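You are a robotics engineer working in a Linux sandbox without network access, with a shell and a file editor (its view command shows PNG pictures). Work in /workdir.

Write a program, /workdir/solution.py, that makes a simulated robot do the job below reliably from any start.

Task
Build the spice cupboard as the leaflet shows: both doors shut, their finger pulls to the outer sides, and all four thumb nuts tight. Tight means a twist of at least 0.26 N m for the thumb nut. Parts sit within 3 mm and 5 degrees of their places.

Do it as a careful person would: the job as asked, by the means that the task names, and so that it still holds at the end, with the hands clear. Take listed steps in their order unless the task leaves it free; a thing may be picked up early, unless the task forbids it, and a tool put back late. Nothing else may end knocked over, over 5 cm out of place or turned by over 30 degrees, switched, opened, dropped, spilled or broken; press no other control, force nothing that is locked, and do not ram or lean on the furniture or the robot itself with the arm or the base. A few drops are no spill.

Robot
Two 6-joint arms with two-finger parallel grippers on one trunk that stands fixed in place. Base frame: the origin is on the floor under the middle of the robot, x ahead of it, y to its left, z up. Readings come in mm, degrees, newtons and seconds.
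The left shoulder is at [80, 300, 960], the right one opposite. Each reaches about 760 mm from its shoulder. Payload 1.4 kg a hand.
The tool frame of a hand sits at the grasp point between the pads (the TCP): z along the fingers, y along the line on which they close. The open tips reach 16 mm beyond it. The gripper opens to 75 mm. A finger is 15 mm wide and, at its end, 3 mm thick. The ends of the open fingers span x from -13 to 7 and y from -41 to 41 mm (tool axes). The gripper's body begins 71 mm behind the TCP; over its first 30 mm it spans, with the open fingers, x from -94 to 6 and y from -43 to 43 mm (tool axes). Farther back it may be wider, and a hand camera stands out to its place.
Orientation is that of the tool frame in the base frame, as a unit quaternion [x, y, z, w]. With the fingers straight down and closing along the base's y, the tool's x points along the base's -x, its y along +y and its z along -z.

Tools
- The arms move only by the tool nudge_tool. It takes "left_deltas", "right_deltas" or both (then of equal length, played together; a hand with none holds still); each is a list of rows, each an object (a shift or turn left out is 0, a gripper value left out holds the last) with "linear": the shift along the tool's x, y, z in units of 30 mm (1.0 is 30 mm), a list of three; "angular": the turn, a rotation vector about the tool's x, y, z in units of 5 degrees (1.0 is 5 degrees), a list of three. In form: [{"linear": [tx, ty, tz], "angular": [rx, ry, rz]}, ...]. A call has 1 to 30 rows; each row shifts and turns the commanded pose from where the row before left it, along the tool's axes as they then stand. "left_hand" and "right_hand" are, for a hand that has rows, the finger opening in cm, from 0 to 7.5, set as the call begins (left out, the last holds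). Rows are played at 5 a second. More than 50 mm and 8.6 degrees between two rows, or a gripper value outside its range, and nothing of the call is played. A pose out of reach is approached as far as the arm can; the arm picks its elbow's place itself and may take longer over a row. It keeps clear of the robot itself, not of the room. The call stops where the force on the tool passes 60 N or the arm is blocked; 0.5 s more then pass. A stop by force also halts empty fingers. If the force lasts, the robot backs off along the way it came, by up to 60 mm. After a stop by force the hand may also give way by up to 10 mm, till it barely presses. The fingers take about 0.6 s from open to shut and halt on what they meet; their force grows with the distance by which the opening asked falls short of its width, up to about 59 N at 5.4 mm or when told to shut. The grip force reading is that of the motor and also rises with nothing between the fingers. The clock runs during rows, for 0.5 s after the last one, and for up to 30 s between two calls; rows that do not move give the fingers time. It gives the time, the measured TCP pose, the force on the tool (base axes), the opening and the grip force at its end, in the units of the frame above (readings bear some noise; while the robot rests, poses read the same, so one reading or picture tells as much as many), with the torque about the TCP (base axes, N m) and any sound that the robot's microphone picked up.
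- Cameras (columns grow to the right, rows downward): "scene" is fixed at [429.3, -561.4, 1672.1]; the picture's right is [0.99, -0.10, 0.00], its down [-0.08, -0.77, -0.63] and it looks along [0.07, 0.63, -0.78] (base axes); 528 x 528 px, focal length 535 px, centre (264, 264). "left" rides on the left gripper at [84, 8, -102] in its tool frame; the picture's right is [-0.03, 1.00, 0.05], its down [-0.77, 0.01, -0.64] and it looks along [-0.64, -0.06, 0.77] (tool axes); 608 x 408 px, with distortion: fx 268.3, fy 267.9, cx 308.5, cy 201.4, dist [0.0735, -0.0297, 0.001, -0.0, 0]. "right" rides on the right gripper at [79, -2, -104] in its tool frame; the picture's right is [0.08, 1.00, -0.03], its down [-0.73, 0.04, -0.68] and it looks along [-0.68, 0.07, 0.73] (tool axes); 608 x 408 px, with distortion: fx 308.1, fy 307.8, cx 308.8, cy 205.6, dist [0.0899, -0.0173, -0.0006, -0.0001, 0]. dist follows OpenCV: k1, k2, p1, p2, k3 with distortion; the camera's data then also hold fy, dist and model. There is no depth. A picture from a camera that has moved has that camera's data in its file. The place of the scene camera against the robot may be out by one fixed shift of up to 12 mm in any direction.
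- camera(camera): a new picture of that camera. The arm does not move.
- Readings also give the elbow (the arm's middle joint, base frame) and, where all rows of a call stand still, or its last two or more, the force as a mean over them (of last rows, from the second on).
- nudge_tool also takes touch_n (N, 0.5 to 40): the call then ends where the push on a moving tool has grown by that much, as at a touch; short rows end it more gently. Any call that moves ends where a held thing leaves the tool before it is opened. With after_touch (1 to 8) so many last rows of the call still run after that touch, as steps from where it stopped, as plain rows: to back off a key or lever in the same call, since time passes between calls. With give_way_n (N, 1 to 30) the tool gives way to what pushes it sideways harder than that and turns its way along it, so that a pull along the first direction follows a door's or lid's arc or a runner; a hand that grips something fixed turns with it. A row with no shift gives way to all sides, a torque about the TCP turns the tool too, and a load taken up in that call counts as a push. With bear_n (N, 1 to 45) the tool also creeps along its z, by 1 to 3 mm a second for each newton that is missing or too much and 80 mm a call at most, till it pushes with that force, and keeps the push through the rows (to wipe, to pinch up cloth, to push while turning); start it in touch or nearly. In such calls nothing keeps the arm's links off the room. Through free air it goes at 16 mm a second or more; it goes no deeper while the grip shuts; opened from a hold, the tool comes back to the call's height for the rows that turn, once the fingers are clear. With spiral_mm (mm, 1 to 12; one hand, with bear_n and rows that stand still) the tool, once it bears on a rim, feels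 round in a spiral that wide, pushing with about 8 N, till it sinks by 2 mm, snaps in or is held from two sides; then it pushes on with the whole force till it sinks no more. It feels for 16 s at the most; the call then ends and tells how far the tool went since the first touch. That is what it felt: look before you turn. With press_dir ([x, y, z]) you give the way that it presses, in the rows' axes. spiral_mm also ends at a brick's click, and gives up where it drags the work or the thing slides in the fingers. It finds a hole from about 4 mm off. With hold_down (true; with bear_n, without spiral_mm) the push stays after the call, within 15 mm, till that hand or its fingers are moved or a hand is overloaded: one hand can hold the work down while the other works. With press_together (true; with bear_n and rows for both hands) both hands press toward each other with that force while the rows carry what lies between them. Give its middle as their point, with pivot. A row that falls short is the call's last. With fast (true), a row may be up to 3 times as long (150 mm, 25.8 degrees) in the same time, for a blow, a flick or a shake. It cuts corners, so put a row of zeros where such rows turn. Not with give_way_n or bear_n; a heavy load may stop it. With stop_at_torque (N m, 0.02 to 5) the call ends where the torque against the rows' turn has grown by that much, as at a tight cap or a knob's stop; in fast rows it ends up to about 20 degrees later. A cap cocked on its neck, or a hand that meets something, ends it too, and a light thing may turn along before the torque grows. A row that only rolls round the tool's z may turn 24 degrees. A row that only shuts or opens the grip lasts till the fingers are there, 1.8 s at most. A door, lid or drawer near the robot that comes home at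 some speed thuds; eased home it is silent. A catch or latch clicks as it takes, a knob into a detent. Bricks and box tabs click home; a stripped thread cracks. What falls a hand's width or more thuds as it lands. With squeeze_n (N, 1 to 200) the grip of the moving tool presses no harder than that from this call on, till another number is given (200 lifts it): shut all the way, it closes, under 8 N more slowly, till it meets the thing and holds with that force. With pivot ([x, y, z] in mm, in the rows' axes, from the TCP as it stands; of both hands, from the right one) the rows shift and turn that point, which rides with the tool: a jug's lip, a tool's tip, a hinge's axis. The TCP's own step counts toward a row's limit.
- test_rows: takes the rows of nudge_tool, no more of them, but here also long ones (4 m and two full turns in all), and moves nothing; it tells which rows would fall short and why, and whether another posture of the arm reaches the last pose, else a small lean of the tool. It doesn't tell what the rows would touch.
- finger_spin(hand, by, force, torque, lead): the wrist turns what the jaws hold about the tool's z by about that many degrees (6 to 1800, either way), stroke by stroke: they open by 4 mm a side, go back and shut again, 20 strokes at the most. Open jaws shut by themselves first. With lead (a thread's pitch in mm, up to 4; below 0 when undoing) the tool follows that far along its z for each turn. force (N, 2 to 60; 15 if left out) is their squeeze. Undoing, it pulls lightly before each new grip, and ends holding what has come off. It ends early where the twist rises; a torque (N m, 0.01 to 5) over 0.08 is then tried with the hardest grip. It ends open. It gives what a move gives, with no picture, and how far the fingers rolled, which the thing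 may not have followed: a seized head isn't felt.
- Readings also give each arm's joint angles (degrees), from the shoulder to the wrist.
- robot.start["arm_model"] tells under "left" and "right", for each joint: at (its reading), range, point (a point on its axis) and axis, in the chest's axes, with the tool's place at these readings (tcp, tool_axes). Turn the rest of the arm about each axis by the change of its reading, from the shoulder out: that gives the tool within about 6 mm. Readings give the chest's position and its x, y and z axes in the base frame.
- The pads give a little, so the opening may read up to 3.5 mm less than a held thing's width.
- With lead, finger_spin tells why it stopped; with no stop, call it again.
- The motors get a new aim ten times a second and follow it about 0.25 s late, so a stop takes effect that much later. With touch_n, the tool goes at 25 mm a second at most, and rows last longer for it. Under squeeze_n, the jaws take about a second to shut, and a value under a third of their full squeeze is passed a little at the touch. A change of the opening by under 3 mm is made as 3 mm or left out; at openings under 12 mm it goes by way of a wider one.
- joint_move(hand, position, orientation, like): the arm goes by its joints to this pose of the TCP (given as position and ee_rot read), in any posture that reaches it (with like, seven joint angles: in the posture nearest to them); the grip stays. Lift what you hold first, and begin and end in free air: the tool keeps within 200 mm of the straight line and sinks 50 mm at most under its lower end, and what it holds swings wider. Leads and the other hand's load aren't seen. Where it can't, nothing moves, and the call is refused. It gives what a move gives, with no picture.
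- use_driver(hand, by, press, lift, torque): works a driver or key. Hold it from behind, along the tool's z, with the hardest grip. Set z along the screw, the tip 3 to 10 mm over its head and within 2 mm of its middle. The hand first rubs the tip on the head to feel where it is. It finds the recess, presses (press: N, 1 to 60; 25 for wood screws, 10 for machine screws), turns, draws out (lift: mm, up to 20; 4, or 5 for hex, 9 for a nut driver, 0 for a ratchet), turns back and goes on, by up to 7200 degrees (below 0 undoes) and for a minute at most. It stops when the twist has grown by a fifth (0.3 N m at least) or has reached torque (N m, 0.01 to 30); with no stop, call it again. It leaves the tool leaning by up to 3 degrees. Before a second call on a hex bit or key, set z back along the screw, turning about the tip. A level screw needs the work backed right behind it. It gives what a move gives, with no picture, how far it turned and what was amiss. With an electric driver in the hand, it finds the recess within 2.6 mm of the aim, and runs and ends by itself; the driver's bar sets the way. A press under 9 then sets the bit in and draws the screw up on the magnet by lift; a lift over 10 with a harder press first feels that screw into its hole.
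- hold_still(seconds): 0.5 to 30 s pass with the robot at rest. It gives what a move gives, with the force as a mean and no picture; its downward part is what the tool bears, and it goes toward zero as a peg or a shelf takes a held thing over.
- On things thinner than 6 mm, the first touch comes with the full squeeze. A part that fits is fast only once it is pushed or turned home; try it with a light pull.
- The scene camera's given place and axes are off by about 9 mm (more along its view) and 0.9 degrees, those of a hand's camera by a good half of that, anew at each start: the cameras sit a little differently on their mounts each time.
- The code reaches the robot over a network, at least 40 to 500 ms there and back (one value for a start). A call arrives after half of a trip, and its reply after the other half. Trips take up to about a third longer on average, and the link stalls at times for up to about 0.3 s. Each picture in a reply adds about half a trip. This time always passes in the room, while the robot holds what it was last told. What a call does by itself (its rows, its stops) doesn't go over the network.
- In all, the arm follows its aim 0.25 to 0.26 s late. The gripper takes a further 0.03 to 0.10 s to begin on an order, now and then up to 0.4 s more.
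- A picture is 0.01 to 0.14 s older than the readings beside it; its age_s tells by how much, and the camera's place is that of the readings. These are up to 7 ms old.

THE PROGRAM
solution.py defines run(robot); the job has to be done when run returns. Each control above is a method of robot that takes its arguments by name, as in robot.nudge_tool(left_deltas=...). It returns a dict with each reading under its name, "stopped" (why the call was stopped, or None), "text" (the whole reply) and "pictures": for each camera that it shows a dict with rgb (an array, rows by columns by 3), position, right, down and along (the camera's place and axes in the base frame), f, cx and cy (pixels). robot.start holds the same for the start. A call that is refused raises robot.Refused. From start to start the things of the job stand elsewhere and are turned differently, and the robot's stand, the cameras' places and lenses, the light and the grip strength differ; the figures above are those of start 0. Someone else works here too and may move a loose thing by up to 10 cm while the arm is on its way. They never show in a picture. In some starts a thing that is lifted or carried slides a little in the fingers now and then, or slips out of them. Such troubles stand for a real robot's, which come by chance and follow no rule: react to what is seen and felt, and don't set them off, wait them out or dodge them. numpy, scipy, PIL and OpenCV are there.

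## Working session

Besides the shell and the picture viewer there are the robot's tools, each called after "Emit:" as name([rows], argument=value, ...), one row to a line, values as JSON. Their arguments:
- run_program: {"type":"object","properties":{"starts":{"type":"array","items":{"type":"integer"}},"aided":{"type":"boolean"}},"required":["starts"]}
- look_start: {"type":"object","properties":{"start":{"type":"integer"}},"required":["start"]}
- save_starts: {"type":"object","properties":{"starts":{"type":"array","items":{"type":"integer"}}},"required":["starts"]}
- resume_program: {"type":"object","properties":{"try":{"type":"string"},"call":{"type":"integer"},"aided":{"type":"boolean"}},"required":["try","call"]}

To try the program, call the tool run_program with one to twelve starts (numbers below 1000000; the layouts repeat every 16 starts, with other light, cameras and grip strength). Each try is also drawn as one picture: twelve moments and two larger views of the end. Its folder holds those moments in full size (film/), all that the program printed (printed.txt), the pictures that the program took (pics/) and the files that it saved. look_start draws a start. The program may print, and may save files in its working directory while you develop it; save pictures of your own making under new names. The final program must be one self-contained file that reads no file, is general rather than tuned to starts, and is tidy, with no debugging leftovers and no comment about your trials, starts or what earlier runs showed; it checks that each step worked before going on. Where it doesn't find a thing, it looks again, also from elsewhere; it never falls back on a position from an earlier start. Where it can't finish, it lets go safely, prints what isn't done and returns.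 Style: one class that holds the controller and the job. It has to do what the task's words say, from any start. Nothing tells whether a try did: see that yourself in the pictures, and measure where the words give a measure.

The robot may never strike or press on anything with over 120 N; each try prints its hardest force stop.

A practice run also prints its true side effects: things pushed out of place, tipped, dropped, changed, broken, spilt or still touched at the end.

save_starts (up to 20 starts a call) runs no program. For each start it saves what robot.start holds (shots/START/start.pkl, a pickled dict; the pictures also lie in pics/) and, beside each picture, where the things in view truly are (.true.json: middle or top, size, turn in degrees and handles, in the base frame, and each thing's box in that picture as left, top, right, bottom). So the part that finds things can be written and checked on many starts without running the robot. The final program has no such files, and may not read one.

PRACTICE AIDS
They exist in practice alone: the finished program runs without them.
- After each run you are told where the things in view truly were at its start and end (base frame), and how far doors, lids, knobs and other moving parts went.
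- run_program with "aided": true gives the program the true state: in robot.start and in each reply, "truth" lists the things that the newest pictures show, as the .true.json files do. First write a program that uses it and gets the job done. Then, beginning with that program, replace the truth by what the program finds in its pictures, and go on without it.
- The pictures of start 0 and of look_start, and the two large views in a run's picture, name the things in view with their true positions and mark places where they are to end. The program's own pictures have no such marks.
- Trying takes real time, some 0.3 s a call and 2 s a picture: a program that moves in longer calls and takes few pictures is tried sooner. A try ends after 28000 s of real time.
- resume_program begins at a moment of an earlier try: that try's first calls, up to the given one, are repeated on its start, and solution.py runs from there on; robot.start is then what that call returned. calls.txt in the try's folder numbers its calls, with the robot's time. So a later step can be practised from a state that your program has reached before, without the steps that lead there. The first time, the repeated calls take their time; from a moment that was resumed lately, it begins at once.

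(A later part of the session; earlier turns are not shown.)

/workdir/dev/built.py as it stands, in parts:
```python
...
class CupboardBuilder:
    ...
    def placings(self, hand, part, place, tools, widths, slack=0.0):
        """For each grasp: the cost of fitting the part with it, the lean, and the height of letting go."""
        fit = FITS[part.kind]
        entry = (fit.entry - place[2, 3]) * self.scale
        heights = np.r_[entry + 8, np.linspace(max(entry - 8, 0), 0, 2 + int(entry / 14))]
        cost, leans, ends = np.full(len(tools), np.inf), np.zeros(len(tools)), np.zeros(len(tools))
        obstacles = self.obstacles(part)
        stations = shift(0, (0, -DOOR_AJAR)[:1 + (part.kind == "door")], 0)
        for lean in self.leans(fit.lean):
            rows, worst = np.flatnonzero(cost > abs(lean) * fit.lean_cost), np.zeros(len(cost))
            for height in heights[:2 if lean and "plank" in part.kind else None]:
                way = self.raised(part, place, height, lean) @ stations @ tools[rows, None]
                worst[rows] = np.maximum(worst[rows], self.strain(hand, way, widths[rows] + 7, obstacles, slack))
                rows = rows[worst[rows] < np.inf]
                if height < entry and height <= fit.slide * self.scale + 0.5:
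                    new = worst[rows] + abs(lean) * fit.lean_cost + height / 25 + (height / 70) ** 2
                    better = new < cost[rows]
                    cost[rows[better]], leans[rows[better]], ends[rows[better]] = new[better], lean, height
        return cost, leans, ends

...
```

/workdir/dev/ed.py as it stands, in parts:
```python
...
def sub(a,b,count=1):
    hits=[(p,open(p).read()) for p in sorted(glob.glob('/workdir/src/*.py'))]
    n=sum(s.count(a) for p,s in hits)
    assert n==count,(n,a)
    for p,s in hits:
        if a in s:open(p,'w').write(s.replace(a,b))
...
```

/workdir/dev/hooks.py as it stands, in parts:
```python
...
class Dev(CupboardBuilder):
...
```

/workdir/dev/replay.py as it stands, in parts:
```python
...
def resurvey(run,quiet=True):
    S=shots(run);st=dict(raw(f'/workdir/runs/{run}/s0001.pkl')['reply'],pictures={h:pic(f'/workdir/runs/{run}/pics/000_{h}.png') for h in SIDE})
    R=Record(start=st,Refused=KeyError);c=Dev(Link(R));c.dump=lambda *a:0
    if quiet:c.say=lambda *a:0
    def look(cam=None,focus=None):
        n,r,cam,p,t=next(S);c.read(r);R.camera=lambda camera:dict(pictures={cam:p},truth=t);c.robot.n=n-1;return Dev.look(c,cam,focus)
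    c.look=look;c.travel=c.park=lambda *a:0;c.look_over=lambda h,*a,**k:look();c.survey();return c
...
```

```bash
cd /workdir && cat t34.py t24.py dev/ed.py dev/off.py dev/harness_full.py par.sh; cat dev/replay.py
```

```text
"""survey replay vs truth; saves worlds v/w{n}.pkl"""
import sys;sys.path.insert(0,'dev')
from replay import *
TR=pickle.load(open('v/truths.pkl','rb'))
RUNS={0:'011_start48',1:'011_start49',2:'010_start50',3:'016_start51',4:'010_start52',5:'011_start53',6:'016_start54',7:'010_start55',8:'017_start56',9:'017_start57',10:'017_start58',11:'017_start59',12:'016_start60',13:'016_start61',14:'017_start62',15:'017_start63'}
def check(c,n):
    o=[]
    for t in TR[n]:
        k=KIND.get(t['name'])
        if not k:continue
        d=[c.middle(b)-t['centre'] for b in c.bodies if b.kind==k]
        d=min(d,key=np.linalg.norm) if d else None
        if d is None:o.append(k+':none')
        elif np.linalg.norm(d)>3:o.append(k[:5]+str(d.round().astype(int).tolist()).replace(' ',''))
    foot=c.where(c.base)@shift(0,0,-BASE_TOP)
    o+=[(r.kind,*(inverse(foot)@c.where(r))[:3,3].round().astype(int).tolist()) for r in c.racks if r.kind in LEAFLETS]+['%.3f'%c.scale]
    return o+['nuts %d'%sum(b.kind=='nut' for b in c.bodies),'racks %d'%len(c.racks)]
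if __name__=='__main__':
  for a in sys.argv[1:]:
    n=int(a.split('_')[-1])%16;run=a.replace('_','_start') if '_' in a else RUNS[n]
    t=time.process_time()
    try:c=plain(resurvey(run))
    except Exception as e:print(n,'FAIL',repr(e));continue
    '_' in a or c.dump(f'v/w{n}.pkl',26);print(a,'%.0fs'%(time.process_time()-t),*check(c,n),flush=True)
"""planner feasibility over all layouts"""
import sys;sys.path.insert(0,'dev')
from hooks import *
TR=pickle.load(open('v/truths.pkl','rb'))
def world(n):
    c=load(f'v/w{n}.pkl');c.holds={};c.views=c.views[-1:]
    c.bodies=[b for b in c.bodies if b.kind!='track']
    for t in TR[n]:
        if t['name']=='double track' and not any(b.kind=='track' for b in c.bodies):c.bodies.append(c.new_body('track',shift(*t['centre'][:2],0)@turn(2,(t['yaw']+90)*DEG),[1]*6))
    nuts=[b for b in c.bodies if b.kind=='nut']
    for i in range(4-len(nuts)):c.bodies.append(c.new_body('nut',nuts[0].pose,[1]*6))
    return c
def chain(c,p,place,on):
    hand,k,g=p.hand,p.k,c.grasps(p.part);s=hand[0]+('%+.0f'%(p.lean/DEG) if p.lean else '');tw=c.twins(p.part)
    for _ in range(6):
        cost,lean,end=c.placings(hand,p.part,place,tw@g.tools[k],np.full(len(tw),g.width[k]));j=cost.argmin()
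        if g.fits[k] and cost[j]+g.cost[k]<on[hand][k]+.01:return s+'='*int(g.width[k]>50)+(' L%.0f'%(lean[j]/DEG) if lean[j] else '')+(' d%.0f'%end[j] if end[j] else '')
        P=g.pairs;k=np.where((P if hand=='left' else P.T)[k],on[OTHER[hand]],np.inf).argmin();hand=OTHER[hand];s+=hand[0]
if __name__=='__main__':
  only=[a for a in sys.argv[1:] if not a.isdigit()]
  for n in [int(a) for a in sys.argv[1:] if a.isdigit()]:
    c=world(n);out=[];t=time.time()
    for kind,place in STEPS:
        parts=[b for b in c.bodies if b.kind==kind and not b.placed];part=max(parts,key=lambda b:c.middle(b)[0])
        if not only or kind[:3] in only:
            on=c.prospects(part,place);p=c.best_pick(parts,on);part=p.part
            if p.cost<np.inf:out.append('%s:%s'%(kind[:3],chain(c,p,place,on)))
            else:
                g=c.grasps(part);out.append(kind[:3].upper()+':X('+''.join(h[0] for h in SIDE if any(np.isfinite(c.picks(h,b,g.cost>=0)[0]).any() for b in parts))+'>'+''.join(h[0] for h in SIDE if np.isfinite(c.placings(h,p.part,place,g.tools[g.fits],g.width[g.fits])[0]).any())+')')
        part.placed=True;c.attach(part,c.base,c.sized(place),[.1]*6)
    print(n,'%.0fs'%(time.time()-t),'|'.join(out),flush=True)
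import glob
def sub(a,b,count=1):
    hits=[(p,open(p).read()) for p in sorted(glob.glob('/workdir/src/*.py'))]
    n=sum(s.count(a) for p,s in hits)
    assert n==count,(n,a)
    for p,s in hits:
        if a in s:open(p,'w').write(s.replace(a,b))
def put(name,text):
    """replace a method (text may be empty)"""
    import re
    for p in sorted(glob.glob('/workdir/src/*.py')):
        s=open(p).read();m=re.search(r'(    @\w+\n)?    def %s\(.*?(?=\n    def |\n    @|\n    # ---|\n\ndef |\Z)'%name,s,re.S)
        if m:
            open(p,'w').write(s[:m.start()]+(text.strip('\n')+'\n'+s[m.end():] if text else s[m.end()+1:]));return
    raise KeyError(name)
import os;os.environ.setdefault('OPENBLAS_NUM_THREADS','1')
import glob,pickle,time,sys,types
import numpy as np,cv2
cv2.setNumThreads(1)
np.set_printoptions(precision=2,suppress=True,linewidth=200)
_s=''.join(open(f).read() for f in sorted(glob.glob('/workdir/src/*.py')))
if not os.path.exists('/workdir/dev/built.py') or open('/workdir/dev/built.py').read()!=_s:
    open(f'/workdir/dev/built{os.getpid()}','w').write(_s);os.replace(f'/workdir/dev/built{os.getpid()}','/workdir/dev/built.py')
sys.path.insert(0,'/workdir/dev');sys.dont_write_bytecode=True
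import built
from built import *
KIND={'short plank':'short plank','long plank':'long plank','double track':'track','notched shelf':'shelf','cabinet top':'top','sliding door':'door','corner post':'post','hanging rail':'rail','thumb nut':'nut'}
def draw(c,view,bodies=None,z=2,crop=None,gamma=1):
    im=cv2.resize(255*(view.rgb/255)**gamma,None,fx=z,fy=z,interpolation=cv2.INTER_CUBIC).clip(0,255).astype(np.uint8)
    sh=c.visible(view,bodies or c.bodies) if bodies!=[] else None
    if sh:
        e=c.outline(view,sh);off=c.measure(view,e,.8)[0]
        for p,s,o in zip(e.pixels,e.span,off):
            a,b=[tuple(int(v) for v in ((p+k*s*.45+.5)*z-.5)*16) for k in(-1,1)]
            cv2.line(im,a,b,(0,255,0) if abs(o)<.8 else (255,0,0),1,cv2.LINE_AA,4)
    if view.camera!='scene':im=np.ascontiguousarray(im[::-1,::-1])
    if crop:x,y,w=crop;im=im[int(max(0,y-w//2)*z):int((y+w//2)*z),int(max(0,x-w//2)*z):int((x+w//2)*z)]
    return im
def save(ims,name='/workdir/v/a.png',nc=2):
    h=max(i.shape[0] for i in ims);w=max(i.shape[1] for i in ims);nc=min(nc,len(ims))
    W=np.zeros((h*((len(ims)+nc-1)//nc),w*nc,3),np.uint8)
    for k,i in enumerate(ims):W[k//nc*h:k//nc*h+i.shape[0],k%nc*w:k%nc*w+i.shape[1]]=i
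    cv2.imwrite(name,W[...,::-1])
def survey(n):
    run=glob.glob(f'/workdir/runs/00[89]_start{48+n}')[0]
    return pickle.load(open(run+'/start.pkl','rb')),[pickle.load(open(f,'rb')) for f in sorted(glob.glob(f'{run}/p0*.pkl'))]
import sys;sys.path.insert(0,'/workdir/dev')
from hooks import *
def job(c):
    if not hasattr(c,'i'):c.survey();c.i=0;c.checkpoint('survey',24)
    while c.i<len(STEPS):
        s=c.steps[c.i];kind,place=s.kind,s.place;c.say('STEP',c.i,kind);c.carry_out(s);c.i+=1
        goal=carry(c.where(c.base)@c.sized(place),[SHAPES[kind].middle*c.scale])[0]-6*UP*(kind=='nut')
        t=sorted(c.truth(kind),key=lambda t:np.linalg.norm(t[0]-goal))[:1]
        c.say('TRUTH',kind,*[(p-goal,y,ti) for p,y,ti in t]);c.checkpoint('done',4)
        if t and kind!='nut' and np.linalg.norm(t[0][0]-goal)>15:return
    for s in c.steps[12:14]:c.say('NOTE door %.1f'%c.misfit(s.part,s.place))
    c.withdraw()
def run(robot):harness(robot,job)
s=$1;shift
(python $s "$@" 0 1 2 3 4 5 6 7 > v/o1 2>&1 &  python $s "$@" 8 9 10 11 12 13 14 15 > v/o2 2>&1; wait); cat v/o1 v/o2
from hooks import *
import json,io
def raw(f):
    class U(pickle.Unpickler):
        def persistent_load(_,k):return k
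    return U(io.BytesIO(zlib.decompress(open(f,'rb').read()))).load()
def pic(f):return dict(json.load(open(f[:-3]+'json')),rgb=cv2.imread(f)[...,::-1])
def shots(run):
    for f in sorted(glob.glob(f'/workdir/runs/{run}/s*.pkl')):
        d=raw(f);v=d['views'][-1];G=v.given;yield d['n'],d['reply'],v.camera,dict(rgb=cv2.imdecode(v.rgb,1),f=v.focal[0],fy=v.focal[1],cx=v.centre[0]+.5,cy=v.centre[1]+.5,dist=v.lens,position=G[:3,3],right=G[:3,0],down=G[:3,1],along=G[:3,2]),d['truth']
def resurvey(run,quiet=True):
    S=shots(run);st=dict(raw(f'/workdir/runs/{run}/s0001.pkl')['reply'],pictures={h:pic(f'/workdir/runs/{run}/pics/000_{h}.png') for h in SIDE})
    R=Record(start=st,Refused=KeyError);c=Dev(Link(R));c.dump=lambda *a:0
    if quiet:c.say=lambda *a:0
    def look(cam=None,focus=None):
        n,r,cam,p,t=next(S);c.read(r);R.camera=lambda camera:dict(pictures={cam:p},truth=t);c.robot.n=n-1;return Dev.look(c,cam,focus)
    c.look=look;c.travel=c.park=lambda *a:0;c.look_over=lambda h,*a,**k:look();c.survey();return c
def plain(c):
    for k in('look','travel','park','look_over','say','dump'):vars(c).pop(k,None)
    return c
```

```bash
cd /workdir && cat > t62.py <<'E'
import sys;sys.path.insert(0,'dev')
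from replay import *
import traceback
Dev.note=lambda s,kind,a,b,p:print(kind,'%.2f %.2f'%(a,b),p[:3,3],flush=True)
try:resurvey(sys.argv[1])
except Exception:traceback.print_exc(limit=-5)
E
(python t62.py 010_start52 > v/o1 2>&1 & python t34.py 020_97 020_100 > v/o2 2>&1; wait); cat v/o1 v/o2; sed -n 1,84p src/25_find.py
```

```text
full plank rack 0.92 0.91 [378.1  311.39   1.33]
full plank rack 0.67 0.69 [374.56 351.35   1.44]
full long rack 0.99 0.91 [500.32 324.28   1.9 ]
full long rack 0.99 0.91 [500.33 324.28   1.9 ]
full post rack 0.88 0.86 [ 405.08 -333.63    1.4 ]
full post rack 0.76 0.73 [ 466.47 -336.67    1.2 ]
shelf 1.03 0.87 [363.27 -31.75   1.62]
shelf 0.63 0.54 [364.18   6.26   1.16]
leaflet 96 0.83 0.90 [678.74 -67.04   5.64]
leaflet 96 0.75 0.86 [679.37 -73.79   5.08]
top 1.02 0.87 [ 577.58 -396.16   21.59]
top 0.72 0.57 [ 577.22 -396.05   21.8 ]
rail 0.89 0.77 [730.91 281.71   0.44]
rail 0.58 0.48 [ 297.91 -285.68   -0.46]
track 0.51 0.37 [491.44  -8.85  -0.9 ]
track 0.50 0.38 [492.73 -55.89  -1.7 ]
nut 1.08 0.77 [ 367.63 -242.74   22.38]
nut 1.06 0.77 [ 365.27 -325.19   22.13]
nut 1.06 0.75 [ 365.27 -325.19   22.13]
nut 1.00 0.72 [ 377.03 -368.66   21.99]
nut 1.00 0.72 [ 377.03 -368.66   21.99]
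nut 0.80 0.56 [ 357.91 -413.85   21.64]
nut 0.81 0.56 [ 357.94 -413.9    21.61]
nut 0.53 0.36 [ 420.53 -361.11   20.83]
Traceback (most recent call last):
  File "/workdir/dev/built.py", line 1289, in survey
    self.search_for(kind)
    ~~~~~~~~~~~~~~~^^^^^^
  File "/workdir/dev/built.py", line 1305, in search_for
    body = self.discover(kind, self.look_around(spot), spot[:2] + np.array([[-210], [210]]))
                               ~~~~~~~~~~~~~~~~^^^^^^
  File "/workdir/dev/built.py", line 1298, in look_around
    self.look_over(nearer_hand(spot), np.r_[spot[:2], self.bench], 300.0)
    ~~~~~~~~~~~~~~^^^^^^^^^^^^^^^^^^^^^^^^^^^^^^^^^^^^^^^^^^^^^^^^^^^^^^^
  File "/workdir/dev/replay.py", line 17, in <lambda>
    c.look=look;c.travel=c.park=lambda *a:0;c.look_over=lambda h,*a,**k:look();c.survey();return c
                                                                        ~~~~^^
  File "/workdir/dev/replay.py", line 16, in look
    n,r,cam,p,t=next(S);c.read(r);R.camera=lambda camera:dict(pictures={cam:p},truth=t);c.robot.n=n-1;return Dev.look(c,cam,focus)
                ~~~~^^^
StopIteration
020_97 50s top[1,1,3] ('leaflet 102', 147, -10, 0) 1.049 nuts 4 racks 4
020_100 53s top[0,0,3] ('leaflet 96', 113, -36, 4) 0.951 nuts 4 racks 4
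    # ------------------------------------------------------------ finding

    def fixed(self, views):
        """Earlier views, each with its camera held where it was found to be."""
        return [Record(**{**vars(view), "pose": view.place}) for view in views]

    def level_map(self, views, grid, height, tolerance, colour=None):
        """For a level plane over the bench: how well the views agree on an edge (in each direction) or a colour."""
        bench = self.where("bench")
        points = carry(bench, np.dstack([*grid, np.full(grid[0].shape, height)]).reshape(-1, 3))
        points = points.reshape(grid[0].shape + (3,))
        angles = np.arange(DIRECTIONS) * np.pi / DIRECTIONS
        total = np.zeros((1 if colour else DIRECTIONS,) + grid[0].shape, np.float32)
        count = np.full(grid[0].shape, 0.7, np.float32)
        for view in views:
            pose = self.camera_frame(view)[0]
            coarse = points[2::4, 2::4]
            middle, seen = self.project(view, pose, coarse)
            seen[seen] = ~self.hidden(pose[:3, 3], coarse[seen], self.screens(view))
            slopes = np.stack([self.project(view, pose, coarse + bench[:3, k])[0] - middle for k in (0, 1)], -2)
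            bins = self.direction_bins(np.c_[np.cos(angles), np.sin(angles)] @ slopes)
            i, j = np.nonzero(seen.repeat(4, 0).repeat(4, 1))
            pixels, inside = self.project(view, pose, points[i, j])
            i, j, (u, v) = i[inside], j[inside], (pixels[inside] + 0.5).astype(int).T
            weight = np.minimum(1, np.abs(np.linalg.det(slopes)) * 5).astype(np.float32)[i // 4, j // 4]
            if colour:
                value = view.colours[colour][v, u]
            else:
                near = np.maximum(0, 1 - view.distance * np.float32(0.1 / tolerance))
                chance = np.array([cv2.blur(n[::4, ::4], (9, 9)) for n in near])
                k = bins[i // 4, j // 4].T
                value = near[k, v, u] - 0.7 * chance[k, v // 4, u // 4]
            total[:, i, j] += value * weight
            count[i, j] += weight
        return total / count

    def guesses(self, kind, views, rest, area, yaws, tolerance=3.0):
        """Likely poses of a part that rests so on the bench, by its level edges and its colour; the best first."""
        form = SHAPES[kind]
        size = self.scale ** form.scaled
        points, along = carry(rest, form.edges[:, :3] * size), form.edges[:, 3:6] @ rest[:3, :3].T
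        solids = form.solids * (1, 1, 1, size) @ inverse(rest) + (0, 0, 0, 0.25)
        upper = (np.abs(along[:, 2]) < 0.2) & (np.bincount(form.labels, np.abs(along[:, 2]))[form.labels] < 3)
        for eye in corners(lambda a, b: np.array([700 * a, 700 * b, 2000])):
            upper &= ~self.hidden(eye, points, solids)
        reach = np.cumsum(form.edges[:, 6] * upper)
        n = int(np.clip(reach[-1] / 6, 24, 100))
        chosen = np.searchsorted(reach, (np.arange(n) + 0.5) / n * reach[-1])
        pieces = [(points[k], np.arctan2(along[k, 1], along[k, 0]), None) for k in chosen]
        if form.colour:
            name, end = form.colour
            spots = np.linspace(end, np.multiply(end, (1, -1, 1)), 10)
            pieces += [(point, 0, name) for point in carry(rest, spots * size)]
        pad = 2 + int(np.linalg.norm(points[:, :2], axis=1).max() / CELL)
        inner = (np.diff(area, axis=0)[0] / CELL).astype(int)
        grid = (np.indices((inner + 2 * pad + 4) // 4 * 4) - pad) * CELL + area[0][:, None, None]
        maps, found = {}, []
        for yaw in yaws:
            score = np.zeros(inner, np.float32)
            for point, angle, colour in pieces:
                key = round(point[2] / 5), colour
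                if key not in maps:
                    maps[key] = self.level_map(views, grid, point[2], tolerance, colour)
                i, j = np.round(turn(2, yaw)[:2, :2] @ point[:2] / CELL).astype(int) + pad
                layer = maps[key][round((angle + yaw) * DIRECTIONS / np.pi) % len(maps[key])]
                score += layer[i:i + inner[0], j:j + inner[1]]
            peaks = (score == cv2.dilate(score, np.ones((7, 7)))) & (score > max(0.07 * n, 0.5 * score.max()))
            found += [(score[i, j] / n, *(area[0] + CELL * np.array([i, j])), yaw) for i, j in np.argwhere(peaks)]
        return [(score, shift(x, y, 0) @ turn(2, yaw) @ rest) for score, x, y, yaw in sorted(found, reverse=True)[:400]]

    def erase(self, views, bodies):
        """Takes the edges that these bodies account for out of the views."""
        for view in views:
            shown = self.visible(view, bodies)
            if shown:
                e = self.outline(view, shown)
                view.distance = view.distance.copy()
                for middle, span, k in zip(e.pixels, e.span, self.direction_bins(e.span)):
                    ends = np.round([middle - span, middle + span]).astype(int).tolist()
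                    for layer in range(k - 2, k + 3):
                        cv2.line(view.distance[layer % DIRECTIONS], *ends, 60, 4)

    def overlaps(self, body, pose):
        """Whether the body would lie inside another one."""
```

```bash
cd /workdir && sed -i "s/4:'010_start52'/4:'020_start100'/" t34.py && python t34.py 4 && sh par.sh t24.py lon sho tra
```

```text
4 48s top[0,0,3] ('leaflet 96', 113, -36, 4) 0.951 nuts 4 racks 4
0 8s lon:lr= d37|sho:lr= d24|sho:l d37|tra:l L-18 d12|lon:lr= d52|sho:lr= d21|sho:l
1 8s lon:lr= d36|sho:lr= d36|sho:l d36|tra:l-6|lon:lr d11|sho:lr d11|sho:l
2 9s lon:lr= d37|sho:lr= d37|sho:l d49|tra:l+24r L-18 d12|lon:lr= d53|sho:lr= d21|sho:l d11
3 10s lon:lr= d35|sho:lr= d24|sho:lr= d35|TRA:X(>lr)|lon:l d30|sho:lr|sho:l d20
4 9s lon:lr= d36|sho:r d72|sho:l d36|tra:l+6 L-12 d12|lon:lr= d51|sho:lr= d20|sho:lr d20
5 9s lon:l|sho:lr= d51|sho:lr= d38|tra:lr L-18 d13|lon:l|sho:lr d11|sho:lrl
6 9s lon:lr= d40|sho:lr= d40|sho:l d40|tra:l+6|lon:lr= d34|sho:lr d11|sho:l
7 9s lon:lr= d38|sho:lr= d25|sho:l d51|tra:l+6 L-24 d13|lon:lr= d44|sho:lr d11|sho:l
8 8s lon:lr= d39|sho:l d66|sho:l d26|tra:l-18rl L-12 d13|lon:lr|sho:l|sho:l
9 8s lon:l d35|sho:lr= d24|sho:lrl d24|tra:l L-12 d12|lon:lrl|sho:lr|sho:lr
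10 9s lon:lr= d36|sho:r d73|sho:l d24|TRA:X(>lr)|lon:lr d11|sho:lr d11|sho:l
11 9s lon:lr= d37|sho:l d37|sho:l d37|tra:l|lon:lrl|sho:lr= d12|sho:l d23
12 9s lon:l d12|sho:lr= d49|sho:lr= d37|tra:l L-12 d12|lon:l|sho:lr d10|sho:lrl
13 9s lon:l d36|sho:lr= d24|sho:lr= d36|tra:l L-12 d12|lon:l|sho:lr|sho:lr
14 9s lon:l|sho:l d25|sho:l d74|tra:l d12|lon:l|sho:lr= d21|sho:lrl
15 9s lon:l d61|sho:lr= d37|sho:lr= d37|tra:l|lon:l|sho:lr|sho:lrl
```

```bash
cd /workdir && sed -n 1,218p src/30_motion.py
```

```text
    # ------------------------------------------------------------ keeping clear

    def reach(self, hand, tools):
        """True joint angles for tool poses, and how far they are inside their ranges."""
        q = backward(hand, tools)
        return q, self.room(hand, q)

    def room(self, hand, q):
        room = np.array(joint_room(q) + 3 * DEG)
        near = room > 0
        room[near] = np.minimum(room[near], joint_room(q[near] - self.joint_error(hand, q[near]) * (1, 1, 0, 1, 1, 1)))
        return room

    def within_reach(self, hand, tool):
        """Joint angles for this pose or, beyond a joint's range, for one that is rather turned than shifted."""
        q, load = backward(hand, tool), self.arms[hand].load
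        error = self.joint_error(hand, q.clip(JOINT_LOW, JOINT_HIGH))
        low = JOINT_LOW - JOINT_SPARE * (0.5, 0.5, 0.2, 0.5, 0.5, 0.5) + error.clip(-1.5 * DEG)
        high = JOINT_HIGH + JOINT_SPARE / 2 + error.clip(None, 1.5 * DEG)
        if ((q > low) & (q < high)).all():
            return q
        points = carry(inverse(self.held(hand)), FITS[load.kind].points) if load else np.zeros((1, 3))

        def off(angles):
            T = inverse(tool) @ forward(hand, angles)
            return np.r_[(carry(T, points) - points).ravel(), 50 * six_of(T)[3:]]

        return least_squares(off, q.clip(low, high), bounds=(low, high), max_nfev=20).x

    def blocks(self, body, pose=None):
        return [block(b * self.size_of(body), self.where(body) if pose is None else pose) for b in body.shape.bulk]

    def obstacles(self, *but):
        """All that stands still, as convex blocks."""
        found = [block(box((0, 1500), 1500, (-60, 0)), self.where("bench"))] + self.unseen
        found += [block(b, np.eye(4)) for b in TRUNK]
        for body in self.bodies + self.racks:
            if not any(body is b for b in but) and not self.in_hand(body):
                found += self.blocks(body)
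        return found

    def other_arm(self, hand):
        """The other arm with its load, as it stands and as it is about to stand."""
        other = self.arms[OTHER[hand]]
        found = self.blocks(other.load) if other.load else []
        for q in [self.joints(OTHER[hand]), *other.ahead]:
            found += self.arm_blocks(OTHER[hand], q, other.opening)
        return found

    def hand_beads(self, hand, opening):
        finger = FINGER_BEADS + (0, opening / 2, 0, 0)
        camera = np.c_[carry(self.lens_pose(hand), CAMERA_BEADS[:, :3]), CAMERA_BEADS[:, 3]]
        return np.r_[finger, finger * (1, -1, 1, 1), HAND_BEADS, camera]

    def body_beads(self, body):
        return np.concatenate([beads(b * self.scale, 0.0, 14.0) for b in body.shape.bulk])

    @staticmethod
    def gap(balls, poses, obstacles, most=25.0):
        """For each pose of a set of balls, their least distance from the obstacles."""
        least = np.full(len(poses), most)
        for first in range(0, len(poses), 400):
            T = poses[first:first + 400].astype(np.float32)
            points = T[:, :3, :3] @ balls[:, :3].T.astype(np.float32) + T[:, :3, 3:]
            low, high, extra = points.min(2), points.max(2), most + balls[:, 3].max()
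            for planes, tips in obstacles:
                start, end = tips.min(0) - extra, tips.max(0) + extra
                rows = np.flatnonzero(((high > start) & (low < end)).all(1) & (least[first:first + 400] > -15))
                if len(rows):
                    near = points[rows]
                    i, j = np.nonzero(((near > start[:, None]) & (near < end[:, None])).all(1))
                    np.minimum.at(least, first + rows[i], -depth_in(planes[None], near[i, :, j]) - balls[j, 3])
        return least

    def clearance(self, hand, q, opening, obstacles, load=None, most=25.0):
        """For each row of joint angles, how far the arm and its load stay from the obstacles."""
        frames = links(hand, q)
        least = self.gap(self.hand_beads(hand, opening), frames[6], obstacles, most)
        for j, balls in ARM_BEADS:
            least = np.minimum(least, self.gap(balls, frames[j], obstacles, most))
        own = [block(b, np.eye(4)) for j, b in ARM_BOXES]
        least = np.minimum(least, self.gap(self.hand_beads(hand, opening), inverse(frames[1]) @ frames[6], own[:1], most))
        if load:
            poses = frames[6] @ inverse(self.where(hand)) @ self.where(load)
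            balls = self.body_beads(load)
            least = np.minimum(least, self.gap(balls, poses, obstacles, most))
            for (j, _), limb in zip(ARM_BOXES, own):
                least = np.minimum(least, self.gap(balls[::3], inverse(frames[j]) @ poses, [limb], most))
        return least

    def route(self, hand, goal, opening):
        """Joint waypoints that lead clear of everything to the goal, from two random trees; None if there are none."""
        ends, load = np.array([self.joints(hand), goal]), self.arms[hand].load
        obstacles = self.obstacles() + self.other_arm(hand)
        tight = self.clearance(hand, ends, opening, obstacles, load).clip(-22, 17) - 3

        def advance(a, b):
            """The end of the free stretch from a toward b."""
            path = np.linspace(a, b, 2 + int(effort(a, b) / 12))
            for first in range(1, len(path), 16):
                q = path[first:first + 16]
                wanted = np.minimum(17, (tight + 0.08 * effort(q[:, None], ends)).min(1))
                shut = np.flatnonzero(self.clearance(hand, q, opening, obstacles, load, 17.0).clip(-15) < wanted)
                if len(shut):
                    return path[max(0, first + shut[0] - 2)]
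            return b

        def grow(tree, target):
            chain = tree[np.argmin(effort(np.array([c[-1] for c in tree]), target))]
            q = advance(chain[-1], target)
            if q is target or effort(q, chain[-1]) > 5:
                tree.append(chain + [q])
            return q is target

        trees = [[q] for q in ends[:, None].tolist()]
        if grow(trees[0], ends[1]):
            return [goal]
        for k in range(500):
            end, wide = k % 2, min(1.0, 0.2 + k / 100)
            if k % 6 < 2:
                target = backward(hand, shift(*self.rng.uniform((-70, -50, 30), (20, 50, 160))) @ forward(hand, ends[end]))
            else:
                target = ends[end] + self.rng.uniform(0, 0.8, 2) @ (np.array([ends[1 - end], UPRIGHT]) - ends[end])
                target += wide * self.rng.normal(0, (20, 20, 25, 30, 25, 35)) * DEG
            grow(trees[end], np.clip(target, JOINT_LOW + JOINT_SPARE, JOINT_HIGH - JOINT_SPARE))
            if grow(trees[1 - end], np.array(trees[end][-1][-1])):
                way = np.array(trees[0][-1] + trees[1][-1][-2::-1])
                for shares in self.rng.uniform(-0.3, 1.3, (25, 2, 1)).clip(0, 1):
                    legs = np.sort(self.rng.choice(len(way) - 1, 2, replace=False))
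                    a, b = way[legs] + shares * (way[legs + 1] - way[legs])
                    if advance(a, b) is b:
                        way = np.r_[way[:legs[0] + 1], [a, b], way[legs[1] + 1:]]
                return way[1:][effort(way[1:], way[:-1]) > 0.01]
        return None

    # ------------------------------------------------------------ moving

    def drive(self, hand, path, stride=40.0, opening=None, rest=0, tremble=0.0, shake=False, **options):
        """Follows true joint angles. A tremble on the way and a fading shake at the end undo the joints' friction."""
        arm = self.arms[hand]
        poses, last = [arm.command], backward(hand, arm.command)
        aims = self.as_read(hand, np.maximum(np.reshape(path, (-1, 6)), JOINT_LOW - JOINT_SPARE))
        aims += tremble * np.outer((-1) ** np.arange(len(aims), 0, -1), SHAKE[0])
        for aim in np.clip(aims, JOINT_LOW - JOINT_SPARE * (1, 1, 1.4, 0.9, 1, 0.7), JOINT_HIGH + 0.7 * JOINT_SPARE):
            for n in itertools.count(1):
                T = np.r_[poses[-1:], forward(hand, np.linspace(last, aim, n + 1)[1:])]
                steps = inverse(T[:-1]) @ T[1:]
                turned = Rotation.from_matrix(steps[:, :3, :3]).magnitude().max()
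                if np.linalg.norm(steps[:, :3, 3], axis=1).max() < stride and turned < 8.3 * DEG or n > 200:
                    break
            poses += list(T[1:])
            last = aim
        poses += list(forward(hand, last + SHAKE)) if shake else poses[-1:] * rest
        if opening is not None:
            options[hand + "_hand"] = float(np.clip(opening, 0, 75)) / 10
        for first in range(0, len(poses) - 1, 30):
            part = poses[first:first + 31]
            steps = [six_of(inverse(a) @ b) for a, b in zip(part, part[1:])]
            rows = [{"linear": (s[:3] / 30).tolist(), "angular": (s[3:] / (5 * DEG)).tolist()} for s in steps]
            self.read(self.robot.nudge_tool(**{hand + "_deltas": rows}, **options), hand if shake else None)
            arm.command = part[-1]
            self.check_loads()
            if self.reply["stopped"] or any("out of reach" in key for key in self.reply):
                self.anchor(hand)
                return False
        return True

    def check_loads(self):
        for hand, arm in self.arms.items():
            if arm.load and arm.opening < 0.7:
                part, arm.load = arm.load, None
                self.anchor(hand)
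                self.attach(part, "bench", inverse(self.where("bench")) @ self.where(part), np.ones(6))
                self.miss(part, "has slipped out of the fingers")

    def anchor(self, hand, share=1.0):
        """Counts the next move from where the arm has got to."""
        arm = self.arms[hand]
        arm.command = arm.command @ motion(share * six_of(inverse(arm.command) @ forward(hand, arm.q)))

    def travel(self, hand, goal, opening=None, insist=True):
        """Takes an arm to these joint angles, around whatever is in the way; if need be, the other arm leaves."""
        widest = max(self.arms[hand].opening, opening or 0)
        for _ in range(3):
            self.anchor(hand)
            way = self.route(hand, goal, widest)
            if way is None:
                if not insist:
                    return False
                self.park(OTHER[hand], False)
            elif self.drive(hand, way, opening=opening) or effort(self.joints(hand), goal) < 20:
                self.anchor(hand)
                return True
        raise RuntimeError(f"there is no way for the {hand} arm")

    def glide(self, hand, tools, stride=12.0, **options):
        """Moves the tool in straight lines through these poses."""
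        path, T = [], self.where(hand)
        for goal in tools:
            six = six_of(inverse(T) @ goal)
            n = 1 + int(max(np.linalg.norm(six[:3]) / (0.8 * stride), np.linalg.norm(six[3:]) / (6 * DEG)))
            path += [T @ motion(six * (k + 1) / n) for k in range(n)]
            T = goal
        return self.drive(hand, [self.within_reach(hand, T) for T in path], max(stride, 12.0), **options)

    def grip(self, hand, opening, rest=1, **options):
        self.drive(hand, [], opening=opening, rest=rest, **options)

    def settle(self, hand, goal, what=None, points=((0, 0, 10),), within=0.6, tries=5):
        """Corrects the arm till these points of the tool, or of what it holds, are at the goal."""
        for left in range(tries, -1, -1):
            T = self.where(what or hand)
            miss = np.linalg.norm((carry(goal, points) - carry(T, points)) * (1, 1, 0.6), axis=1).max()
            if miss < within or not left:
                return miss
            self.glide(hand, [goal @ inverse(T) @ self.where(hand)], shake=True)
            self.anchor(hand, 1.0 if miss > 5 else 0.6)
```

```bash
cd /workdir && cat > e1.py <<'E'
import sys;sys.path.insert(0,'dev')
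from ed import *
sub('''        heights = np.r_[entry + 8, np.linspace(max(entry - 8, 0), 0, 2 + int(entry / 14))]
''','''        heights = np.r_[entry + 8, np.linspace(max(entry - 8, 0), 0, 1 + int(entry / 14), False), [4] * (entry > 12), 0]
''')
sub('''                    new = worst[rows] + abs(lean) * fit.lean_cost + height / 25 + (height / 70) ** 2
''','''                    may_topple = height > (4 if part.kind == "track" else entry - 18 * ("plank" in part.kind))
                    new = worst[rows] + abs(lean) * fit.lean_cost + height / 25 + (height / 70) ** 2 + 8 * may_topple
''')
E
python e1.py && sh par.sh t24.py
```

```text
Traceback (most recent call last):
  File "/workdir/t24.py", line 26, in <module>
    on=c.prospects(part,place);p=c.best_pick(parts,on);part=p.part
  File "/workdir/dev/built.py", line 1631, in prospects
    cost[g.fits] = self.placings(hand, part, place, g.tools[g.fits], g.width[g.fits])[0]
                   ~~~~~~~~~~~~~^^^^^^^^^^^^^^^^^^^^^^^^^^^^^^^^^^^^^^^^^^^^^^^^^^^^^
  File "/workdir/dev/built.py", line 1609, in placings
    heights = np.r_[entry + 8, np.linspace(max(entry - 8, 0), 0, 1 + int(entry / 14), False), [4] * (entry > 12), 0]
                                                                                              ~~~~^~~~~~~~~~~~~~
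TypeError: can't multiply sequence by non-int of type 'numpy.bool'
Traceback (most recent call last):
  File "/workdir/t24.py", line 26, in <module>
    on=c.prospects(part,place);p=c.best_pick(parts,on);part=p.part
  File "/workdir/dev/built.py", line 1631, in prospects
    cost[g.fits] = self.placings(hand, part, place, g.tools[g.fits], g.width[g.fits])[0]
                   ~~~~~~~~~~~~~^^^^^^^^^^^^^^^^^^^^^^^^^^^^^^^^^^^^^^^^^^^^^^^^^^^^^
  File "/workdir/dev/built.py", line 1609, in placings
    heights = np.r_[entry + 8, np.linspace(max(entry - 8, 0), 0, 1 + int(entry / 14), False), [4] * (entry > 12), 0]
                                                                                              ~~~~^~~~~~~~~~~~~~
TypeError: can't multiply sequence by non-int of type 'numpy.bool'
```

```bash
cd /workdir && cat > e1.py <<'E'
import sys;sys.path.insert(0,'dev')
from ed import *
sub('''[4] * (entry > 12), 0]''','''min(4, entry / 4), 0]''')
E
python e1.py && grep -n "^PLANK\|ROD_TOP =\|^POST\|^ROD\|^BOARD\|^SEAT" src/*.py; sh par.sh t24.py
```

```text
src/05_shapes.py:109:ROD_X, ROD_Y, ROD_TOP = 50.0, 120.0, 161.5
src/07_holds.py:50:POST_TOP = POST - SEAT
src/07_holds.py:90:SEAT_LIMITS = np.array([2.8, 2.3, 2.0])
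0 24s pos:l|pos:r d51|pos:l|pos:r|lon:lr= d37|sho:lr= d24|sho:l d37|tra:l L-18 d4|she:l|lon:lr= d52|sho:lr= d21|sho:l|doo:lrl|doo:l|top:rlrl|rai:l-6rl L-12|nut:l|nut:rlr|nut:l|nut:r
1 25s pos:l d25|pos:r|pos:r|pos:r|lon:lr= d36|sho:lr= d36|sho:l d36|tra:l-6|she:l+12|lon:lr d11|sho:lr d11|sho:l|doo:lrl|doo:l|top:r+30|rai:l-18r|nut:l|nut:r|nut:r|nut:r
2 28s pos:l|pos:r d13|pos:l|pos:r|lon:lr= d37|sho:lr= d37|sho:l d49|tra:l+24r L-18 d4|she:l-6 L-6|lon:lrl d4|sho:lr= d21|sho:l d4|doo:lrl|doo:l|top:rl|rai:l-18 L-6|nut:l|nut:r|nut:l|nut:r
3 29s pos:l|pos:r|pos:l|pos:r|lon:lr= d35|sho:lr= d24|sho:lr= d35|TRA:X(>lr)|she:l|lon:l d30|sho:lr|sho:l d20|doo:lrl|doo:l|top:r|rai:l-18 L-12|nut:l|nut:r|nut:r|nut:r
4 26s pos:l|pos:r|pos:r|pos:r|lon:lr= d36|sho:r d72|sho:l d36|tra:l+6 L-6 d4|she:r|lon:lr= d51|sho:lr= d20|sho:lr d20|doo:lrl|doo:l|top:r-6|rai:l+12 L-24|nut:l|nut:r|nut:r|nut:r
5 25s pos:l|pos:l|pos:l|pos:r|lon:l|sho:lr= d51|sho:lr= d38|tra:lr L-24 d4|she:l+6|lon:l|sho:lr d4|sho:lrl|doo:l|doo:l|top:l-6 d4|rai:l|nut:l|nut:r|nut:l|nut:r
6 22s pos:l d25|pos:r d25|pos:rl d25|pos:r|lon:lr= d40|sho:lr= d40|sho:l d40|tra:l+6|she:l|lon:lr= d34|sho:lr d4|sho:l|doo:lrl|doo:l|top:r-12l|rai:l-24 L-24|nut:l|nut:r|nut:r|nut:r
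7 23s pos:l d13|pos:r d4|pos:rl|pos:r|lon:lr= d38|sho:lr= d25|sho:l d51|tra:l+6 L-24 d4|she:rlr|lon:lr= d44|sho:lr d11|sho:l|doo:lrlr|doo:l|top:r|rai:l+42rlr L-12|nut:l|nut:r|nut:r|nut:r
8 24s pos:l|pos:r|pos:l|pos:r|lon:lr= d39|sho:l d66|sho:l d26|tra:l-18rl L-18 d4|she:r|lon:lr|sho:l|sho:l|doo:l|doo:l|top:r-18l|rai:l-36r|nut:l|nut:r|nut:r|NUT:X(>lr)
9 26s pos:l|pos:r|pos:l|pos:r|lon:l d35|sho:lr= d24|sho:lrl d24|tra:l L-12 d4|she:l|lon:lrl|sho:lr|sho:lr|doo:lrl|doo:l|top:r+12lr|rai:l-12|nut:l|nut:r|nut:r|nut:r
10 28s pos:l d26|pos:r d13|pos:l|pos:r|lon:lr= d36|sho:r d73|sho:l d24|TRA:X(>lr)|she:r|lon:lr d11|sho:lr d4|sho:l|doo:lrl|doo:l|top:rlr|rai:l-24r L-6|nut:l|nut:r|nut:r|nut:r
11 27s pos:l d4|pos:l|pos:l|pos:r|lon:lr= d37|sho:l d37|sho:l d37|tra:l|she:l|lon:lrl|sho:lr= d12|sho:l d23|doo:l|doo:l|top:r|rai:l-24 L-12|nut:l|nut:r|nut:l|nut:r
12 27s pos:l|pos:l|pos:l|pos:r|lon:l d4|sho:lr= d49|sho:lr= d37|tra:l L-18 d4|she:l|lon:l|sho:lr d4|sho:lrl|doo:lrl|doo:l|top:l-12|rai:l|nut:l|nut:l|nut:l|nut:r
13 27s pos:l|pos:r|pos:l|pos:r|lon:l d36|sho:lr= d24|sho:lr= d36|tra:l L-12 d4|she:r-6|lon:l|sho:lr d4|sho:lr|doo:lrl|doo:l|top:r|rai:l+6|nut:l|nut:r|nut:r|nut:r
14 24s pos:l|pos:l|pos:l|pos:l|lon:l|sho:l d25|sho:l d74|tra:l L-18 d4|she:l|lon:l|sho:lr= d21|sho:lrl|doo:l|doo:l|top:rl|rai:l|nut:l|nut:l|nut:l|nut:r
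15 24s pos:l|pos:r d13|pos:r|pos:r|lon:l d61|sho:lr= d37|sho:lr= d37|tra:l|she:l|lon:l|sho:lr|sho:lrl|doo:lrl|doo:l|top:r-12l|rai:l|nut:l|nut:r|nut:r|nut:r
```

```bash
cd /workdir && cat st.sh; sh st.sh 020_96 9 | tail -32 | cut -c1-220; sed -n 105,160p src/05_shapes.py
```

```text
# st.sh RUN_start step [lines]
awk "/STEP $2 /,/STEP $(($2+1)) /" runs/${1/_/_start}*/log.txt | grep -v "stops so far" | sed 's/ cpu[0-9]*//; s/  */ /g' | uniq | cut -c1-150 | sed -n "${3:-1,400}p"
[511 1267s] TROUBLE the long plank is out of reach
Traceback (most recent call last):
 File "/workdir/dev/hooks.py", line 65, in harness
 try:job(c)
 ~~~^^^
 File "solution.py", line 6, in job
 s=c.steps[c.i];kind,place=s.kind,s.place;c.say('STEP',c.i,kind);c.carry_out(s);c.i+=1
 ~~~~~~~~~~~^^^
 File "/workdir/dev/built.py", line 2127, in carry_out
 self.persist(self.install, step)
 ~~~~~~~~~~~~^^^^^^^^^^^^^^^^^^^^
 File "/workdir/dev/built.py", line 2115, in persist
 return action(*arguments)
 File "/workdir/dev/built.py", line 2123, in install
 step.part = self.mount(step.kind, step.place)
 ~~~~~~~~~~^^^^^^^^^^^^^^^^^^^^^^^
 File "/workdir/dev/built.py", line 1988, in mount
 onward = self.fetch(kind, place)
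 File "/workdir/dev/built.py", line 1886, in fetch
 self.pick_up(plan)
 ~~~~~~~~~~~~^^^^^^
 File "/workdir/dev/built.py", line 1753, in pick_up
 self.grab(plan)
 ~~~~~~~~~^^^^^^
 File "/workdir/dev/built.py", line 1745, in grab
 self.miss(plan.part, "is out of reach")
 ~~~~~~~~~^^^^^^^^^^^^^^^^^^^^^^^^^^^^^^
 File "/workdir/dev/built.py", line 1724, in miss
 raise RuntimeError(f"the {part.kind} {what}")
RuntimeError: the long plank is out of reach
[511 1267s] CHECKPOINT crash
[511 1267s] END


# Each part is drawn as it sits in the cupboard (x to the back, y to the left), with its origin
# underneath. All sizes are scaled by one factor, which is measured.
ROD_X, ROD_Y, ROD_TOP = 50.0, 120.0, 161.5
BASE_TOP, SEAT, POST, PLANK, BOARD, SHEET, NUT, DOOR = 26.0, 3.5, 137.6, 62.0, 10.0, 3.0, 12.0, 130.35
RACK_FLOOR, RACK_TOP = 6.0, 22.0
SHAPES = {
    "base": shape(
        [box(68, 138, (-16, -SEAT)), box(68, 107.5, (-SEAT, 0))]
        + both(lambda b: box(68, (132.5 * b, 138 * b), (-SEAT, 0)))
        + both(lambda b: box(37.5, (107.5 * b, 132.5 * b), (-SEAT, 0)))
        + corners(lambda a, b: box((62.5 * a, 68 * a), (107.5 * b, 132.5 * b), (-SEAT, 0))),
        corners(lambda a, b: (ROD_X * a, ROD_Y * b, -SEAT, ROD_TOP, 2.6)),
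        bulk=[box(68, 138, (-BASE_TOP, 0)), box(86, 156, (-BASE_TOP, -6))]
        + corners(lambda a, b: box(3, 3, (0, ROD_TOP)) + (ROD_X * a, ROD_Y * b, 0))),
    "post": shape([box(7, 7, (0, POST))] + corners(lambda a, b: box((5.7 * a, 12 * a), (5.7 * b, 12 * b), (0, POST))),
                  rings=[((0, 0, POST), 3.5), ((0, 0, 0), 3.5)], bulk=[box(12, 12, (0, POST))]),
    "long plank": shape([box(5, 112.5, (0, PLANK))]),
    "short plank": shape([box(5, 42.5, (0, PLANK))]),
    "track": shape([box(5.1, 112.5, (0, SHEET)), box(0.6, 107.5, (SHEET, 11))]
                   + both(lambda a: box((5.8 * a, 8.3 * a), 107.5, (0, 12))), bulk=[box(8.3, 107.5, (0, 12))]),
    "shelf": shape([box(37.5, 125.3, (0, BOARD)), box((37.5, 55), 107.7, (0, BOARD)),
                    box((-37.5, -32.5), 100, (BOARD, 25.7))], colour=("blue", (-35, 90, 23))),
    "door": shape([box(2, 58.75, (0, DOOR))], rings=corners(lambda a, b: ((2 * a, 36, 65), 10.55 + 1.85 * b, 0)),
                  colour=("pink", (0, 50, DOOR - 5))),
    "top": shape([box(68.4, 138.4, (0, BOARD)), box((-66.5, -61.6), 80, (BOARD, 25.8))],
                 rings=corners(lambda a, b: ((ROD_X * a, ROD_Y * b, BOARD), 3.5)), colour=("blue", (-64, 70, 23))),
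    "rail": shape([box(13.5, 134.4, (0, SHEET)), box((10.5, 13.5), 80.4, (SHEET, 28))],
                  rings=both(lambda b: ((-1.5, ROD_Y * b, SHEET), 3.5))),
    "nut": shape(cylinders=[(0, 0, 0, NUT, 12.5)], rings=[((0, 0, NUT), 3), ((0, 0, 0), 12.5)],
                 bulk=[box(12, 12, (0, NUT))], colour=("dark", (6, 7, NUT))),
    "plank rack": shape([box(35, 125, (0, RACK_TOP))]),
    "long rack": shape([box(42, 80, (0, RACK_TOP))]),
    "post rack": shape([box(60, 117.5, (0, RACK_TOP))]),
}
# What the slots of each rack are cut for, and how it stands there.
SLOTS = {
    "plank rack": [("short plank", shift(0, y, RACK_FLOOR) @ turn(2, np.pi / 2)) for y in (-105, -63, -21, 21)]
    + [("door", shift(0, y, RACK_FLOOR) @ turn(2, np.pi / 2) @ turn(1, 2.8 * DEG)) for y in (63, 105)],
    "long rack": [("long plank", shift(x, 0, RACK_FLOOR)) for x in (-22, 22)],
    "post rack": [("post", shift(32.3, y, RACK_FLOOR)) for y in (-87, -29, 29, 87)],
}
# How many turns about the upright leave a thing the same.
SYMMETRY = {"post": 4, "long plank": 2, "short plank": 2, "track": 2, "long rack": 2, "nut": 24}


def leaflet(size):
    """The card with its printed grid and its stand. It has a size of its own."""
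    grid = [((0, -179, z), (0, 179, z)) for z in (86.5, 165, 244)] + [((0, y, 8), (0, y, 244)) for y in (-89.5, 0, 89.5)]
    return shape([size * box((0, 1), 188, (0, 274))], lines=size * np.array(grid), scaled=0.0,
                 bulk=[size * box((-4, 30), 198, (0, 284)), size * box((30, 105), 175, (0, 170))])


LEAFLETS = {f"leaflet {percent}": leaflet(percent / 100) for percent in range(92, 108, 2)}
SHAPES.update(LEAFLETS)
```

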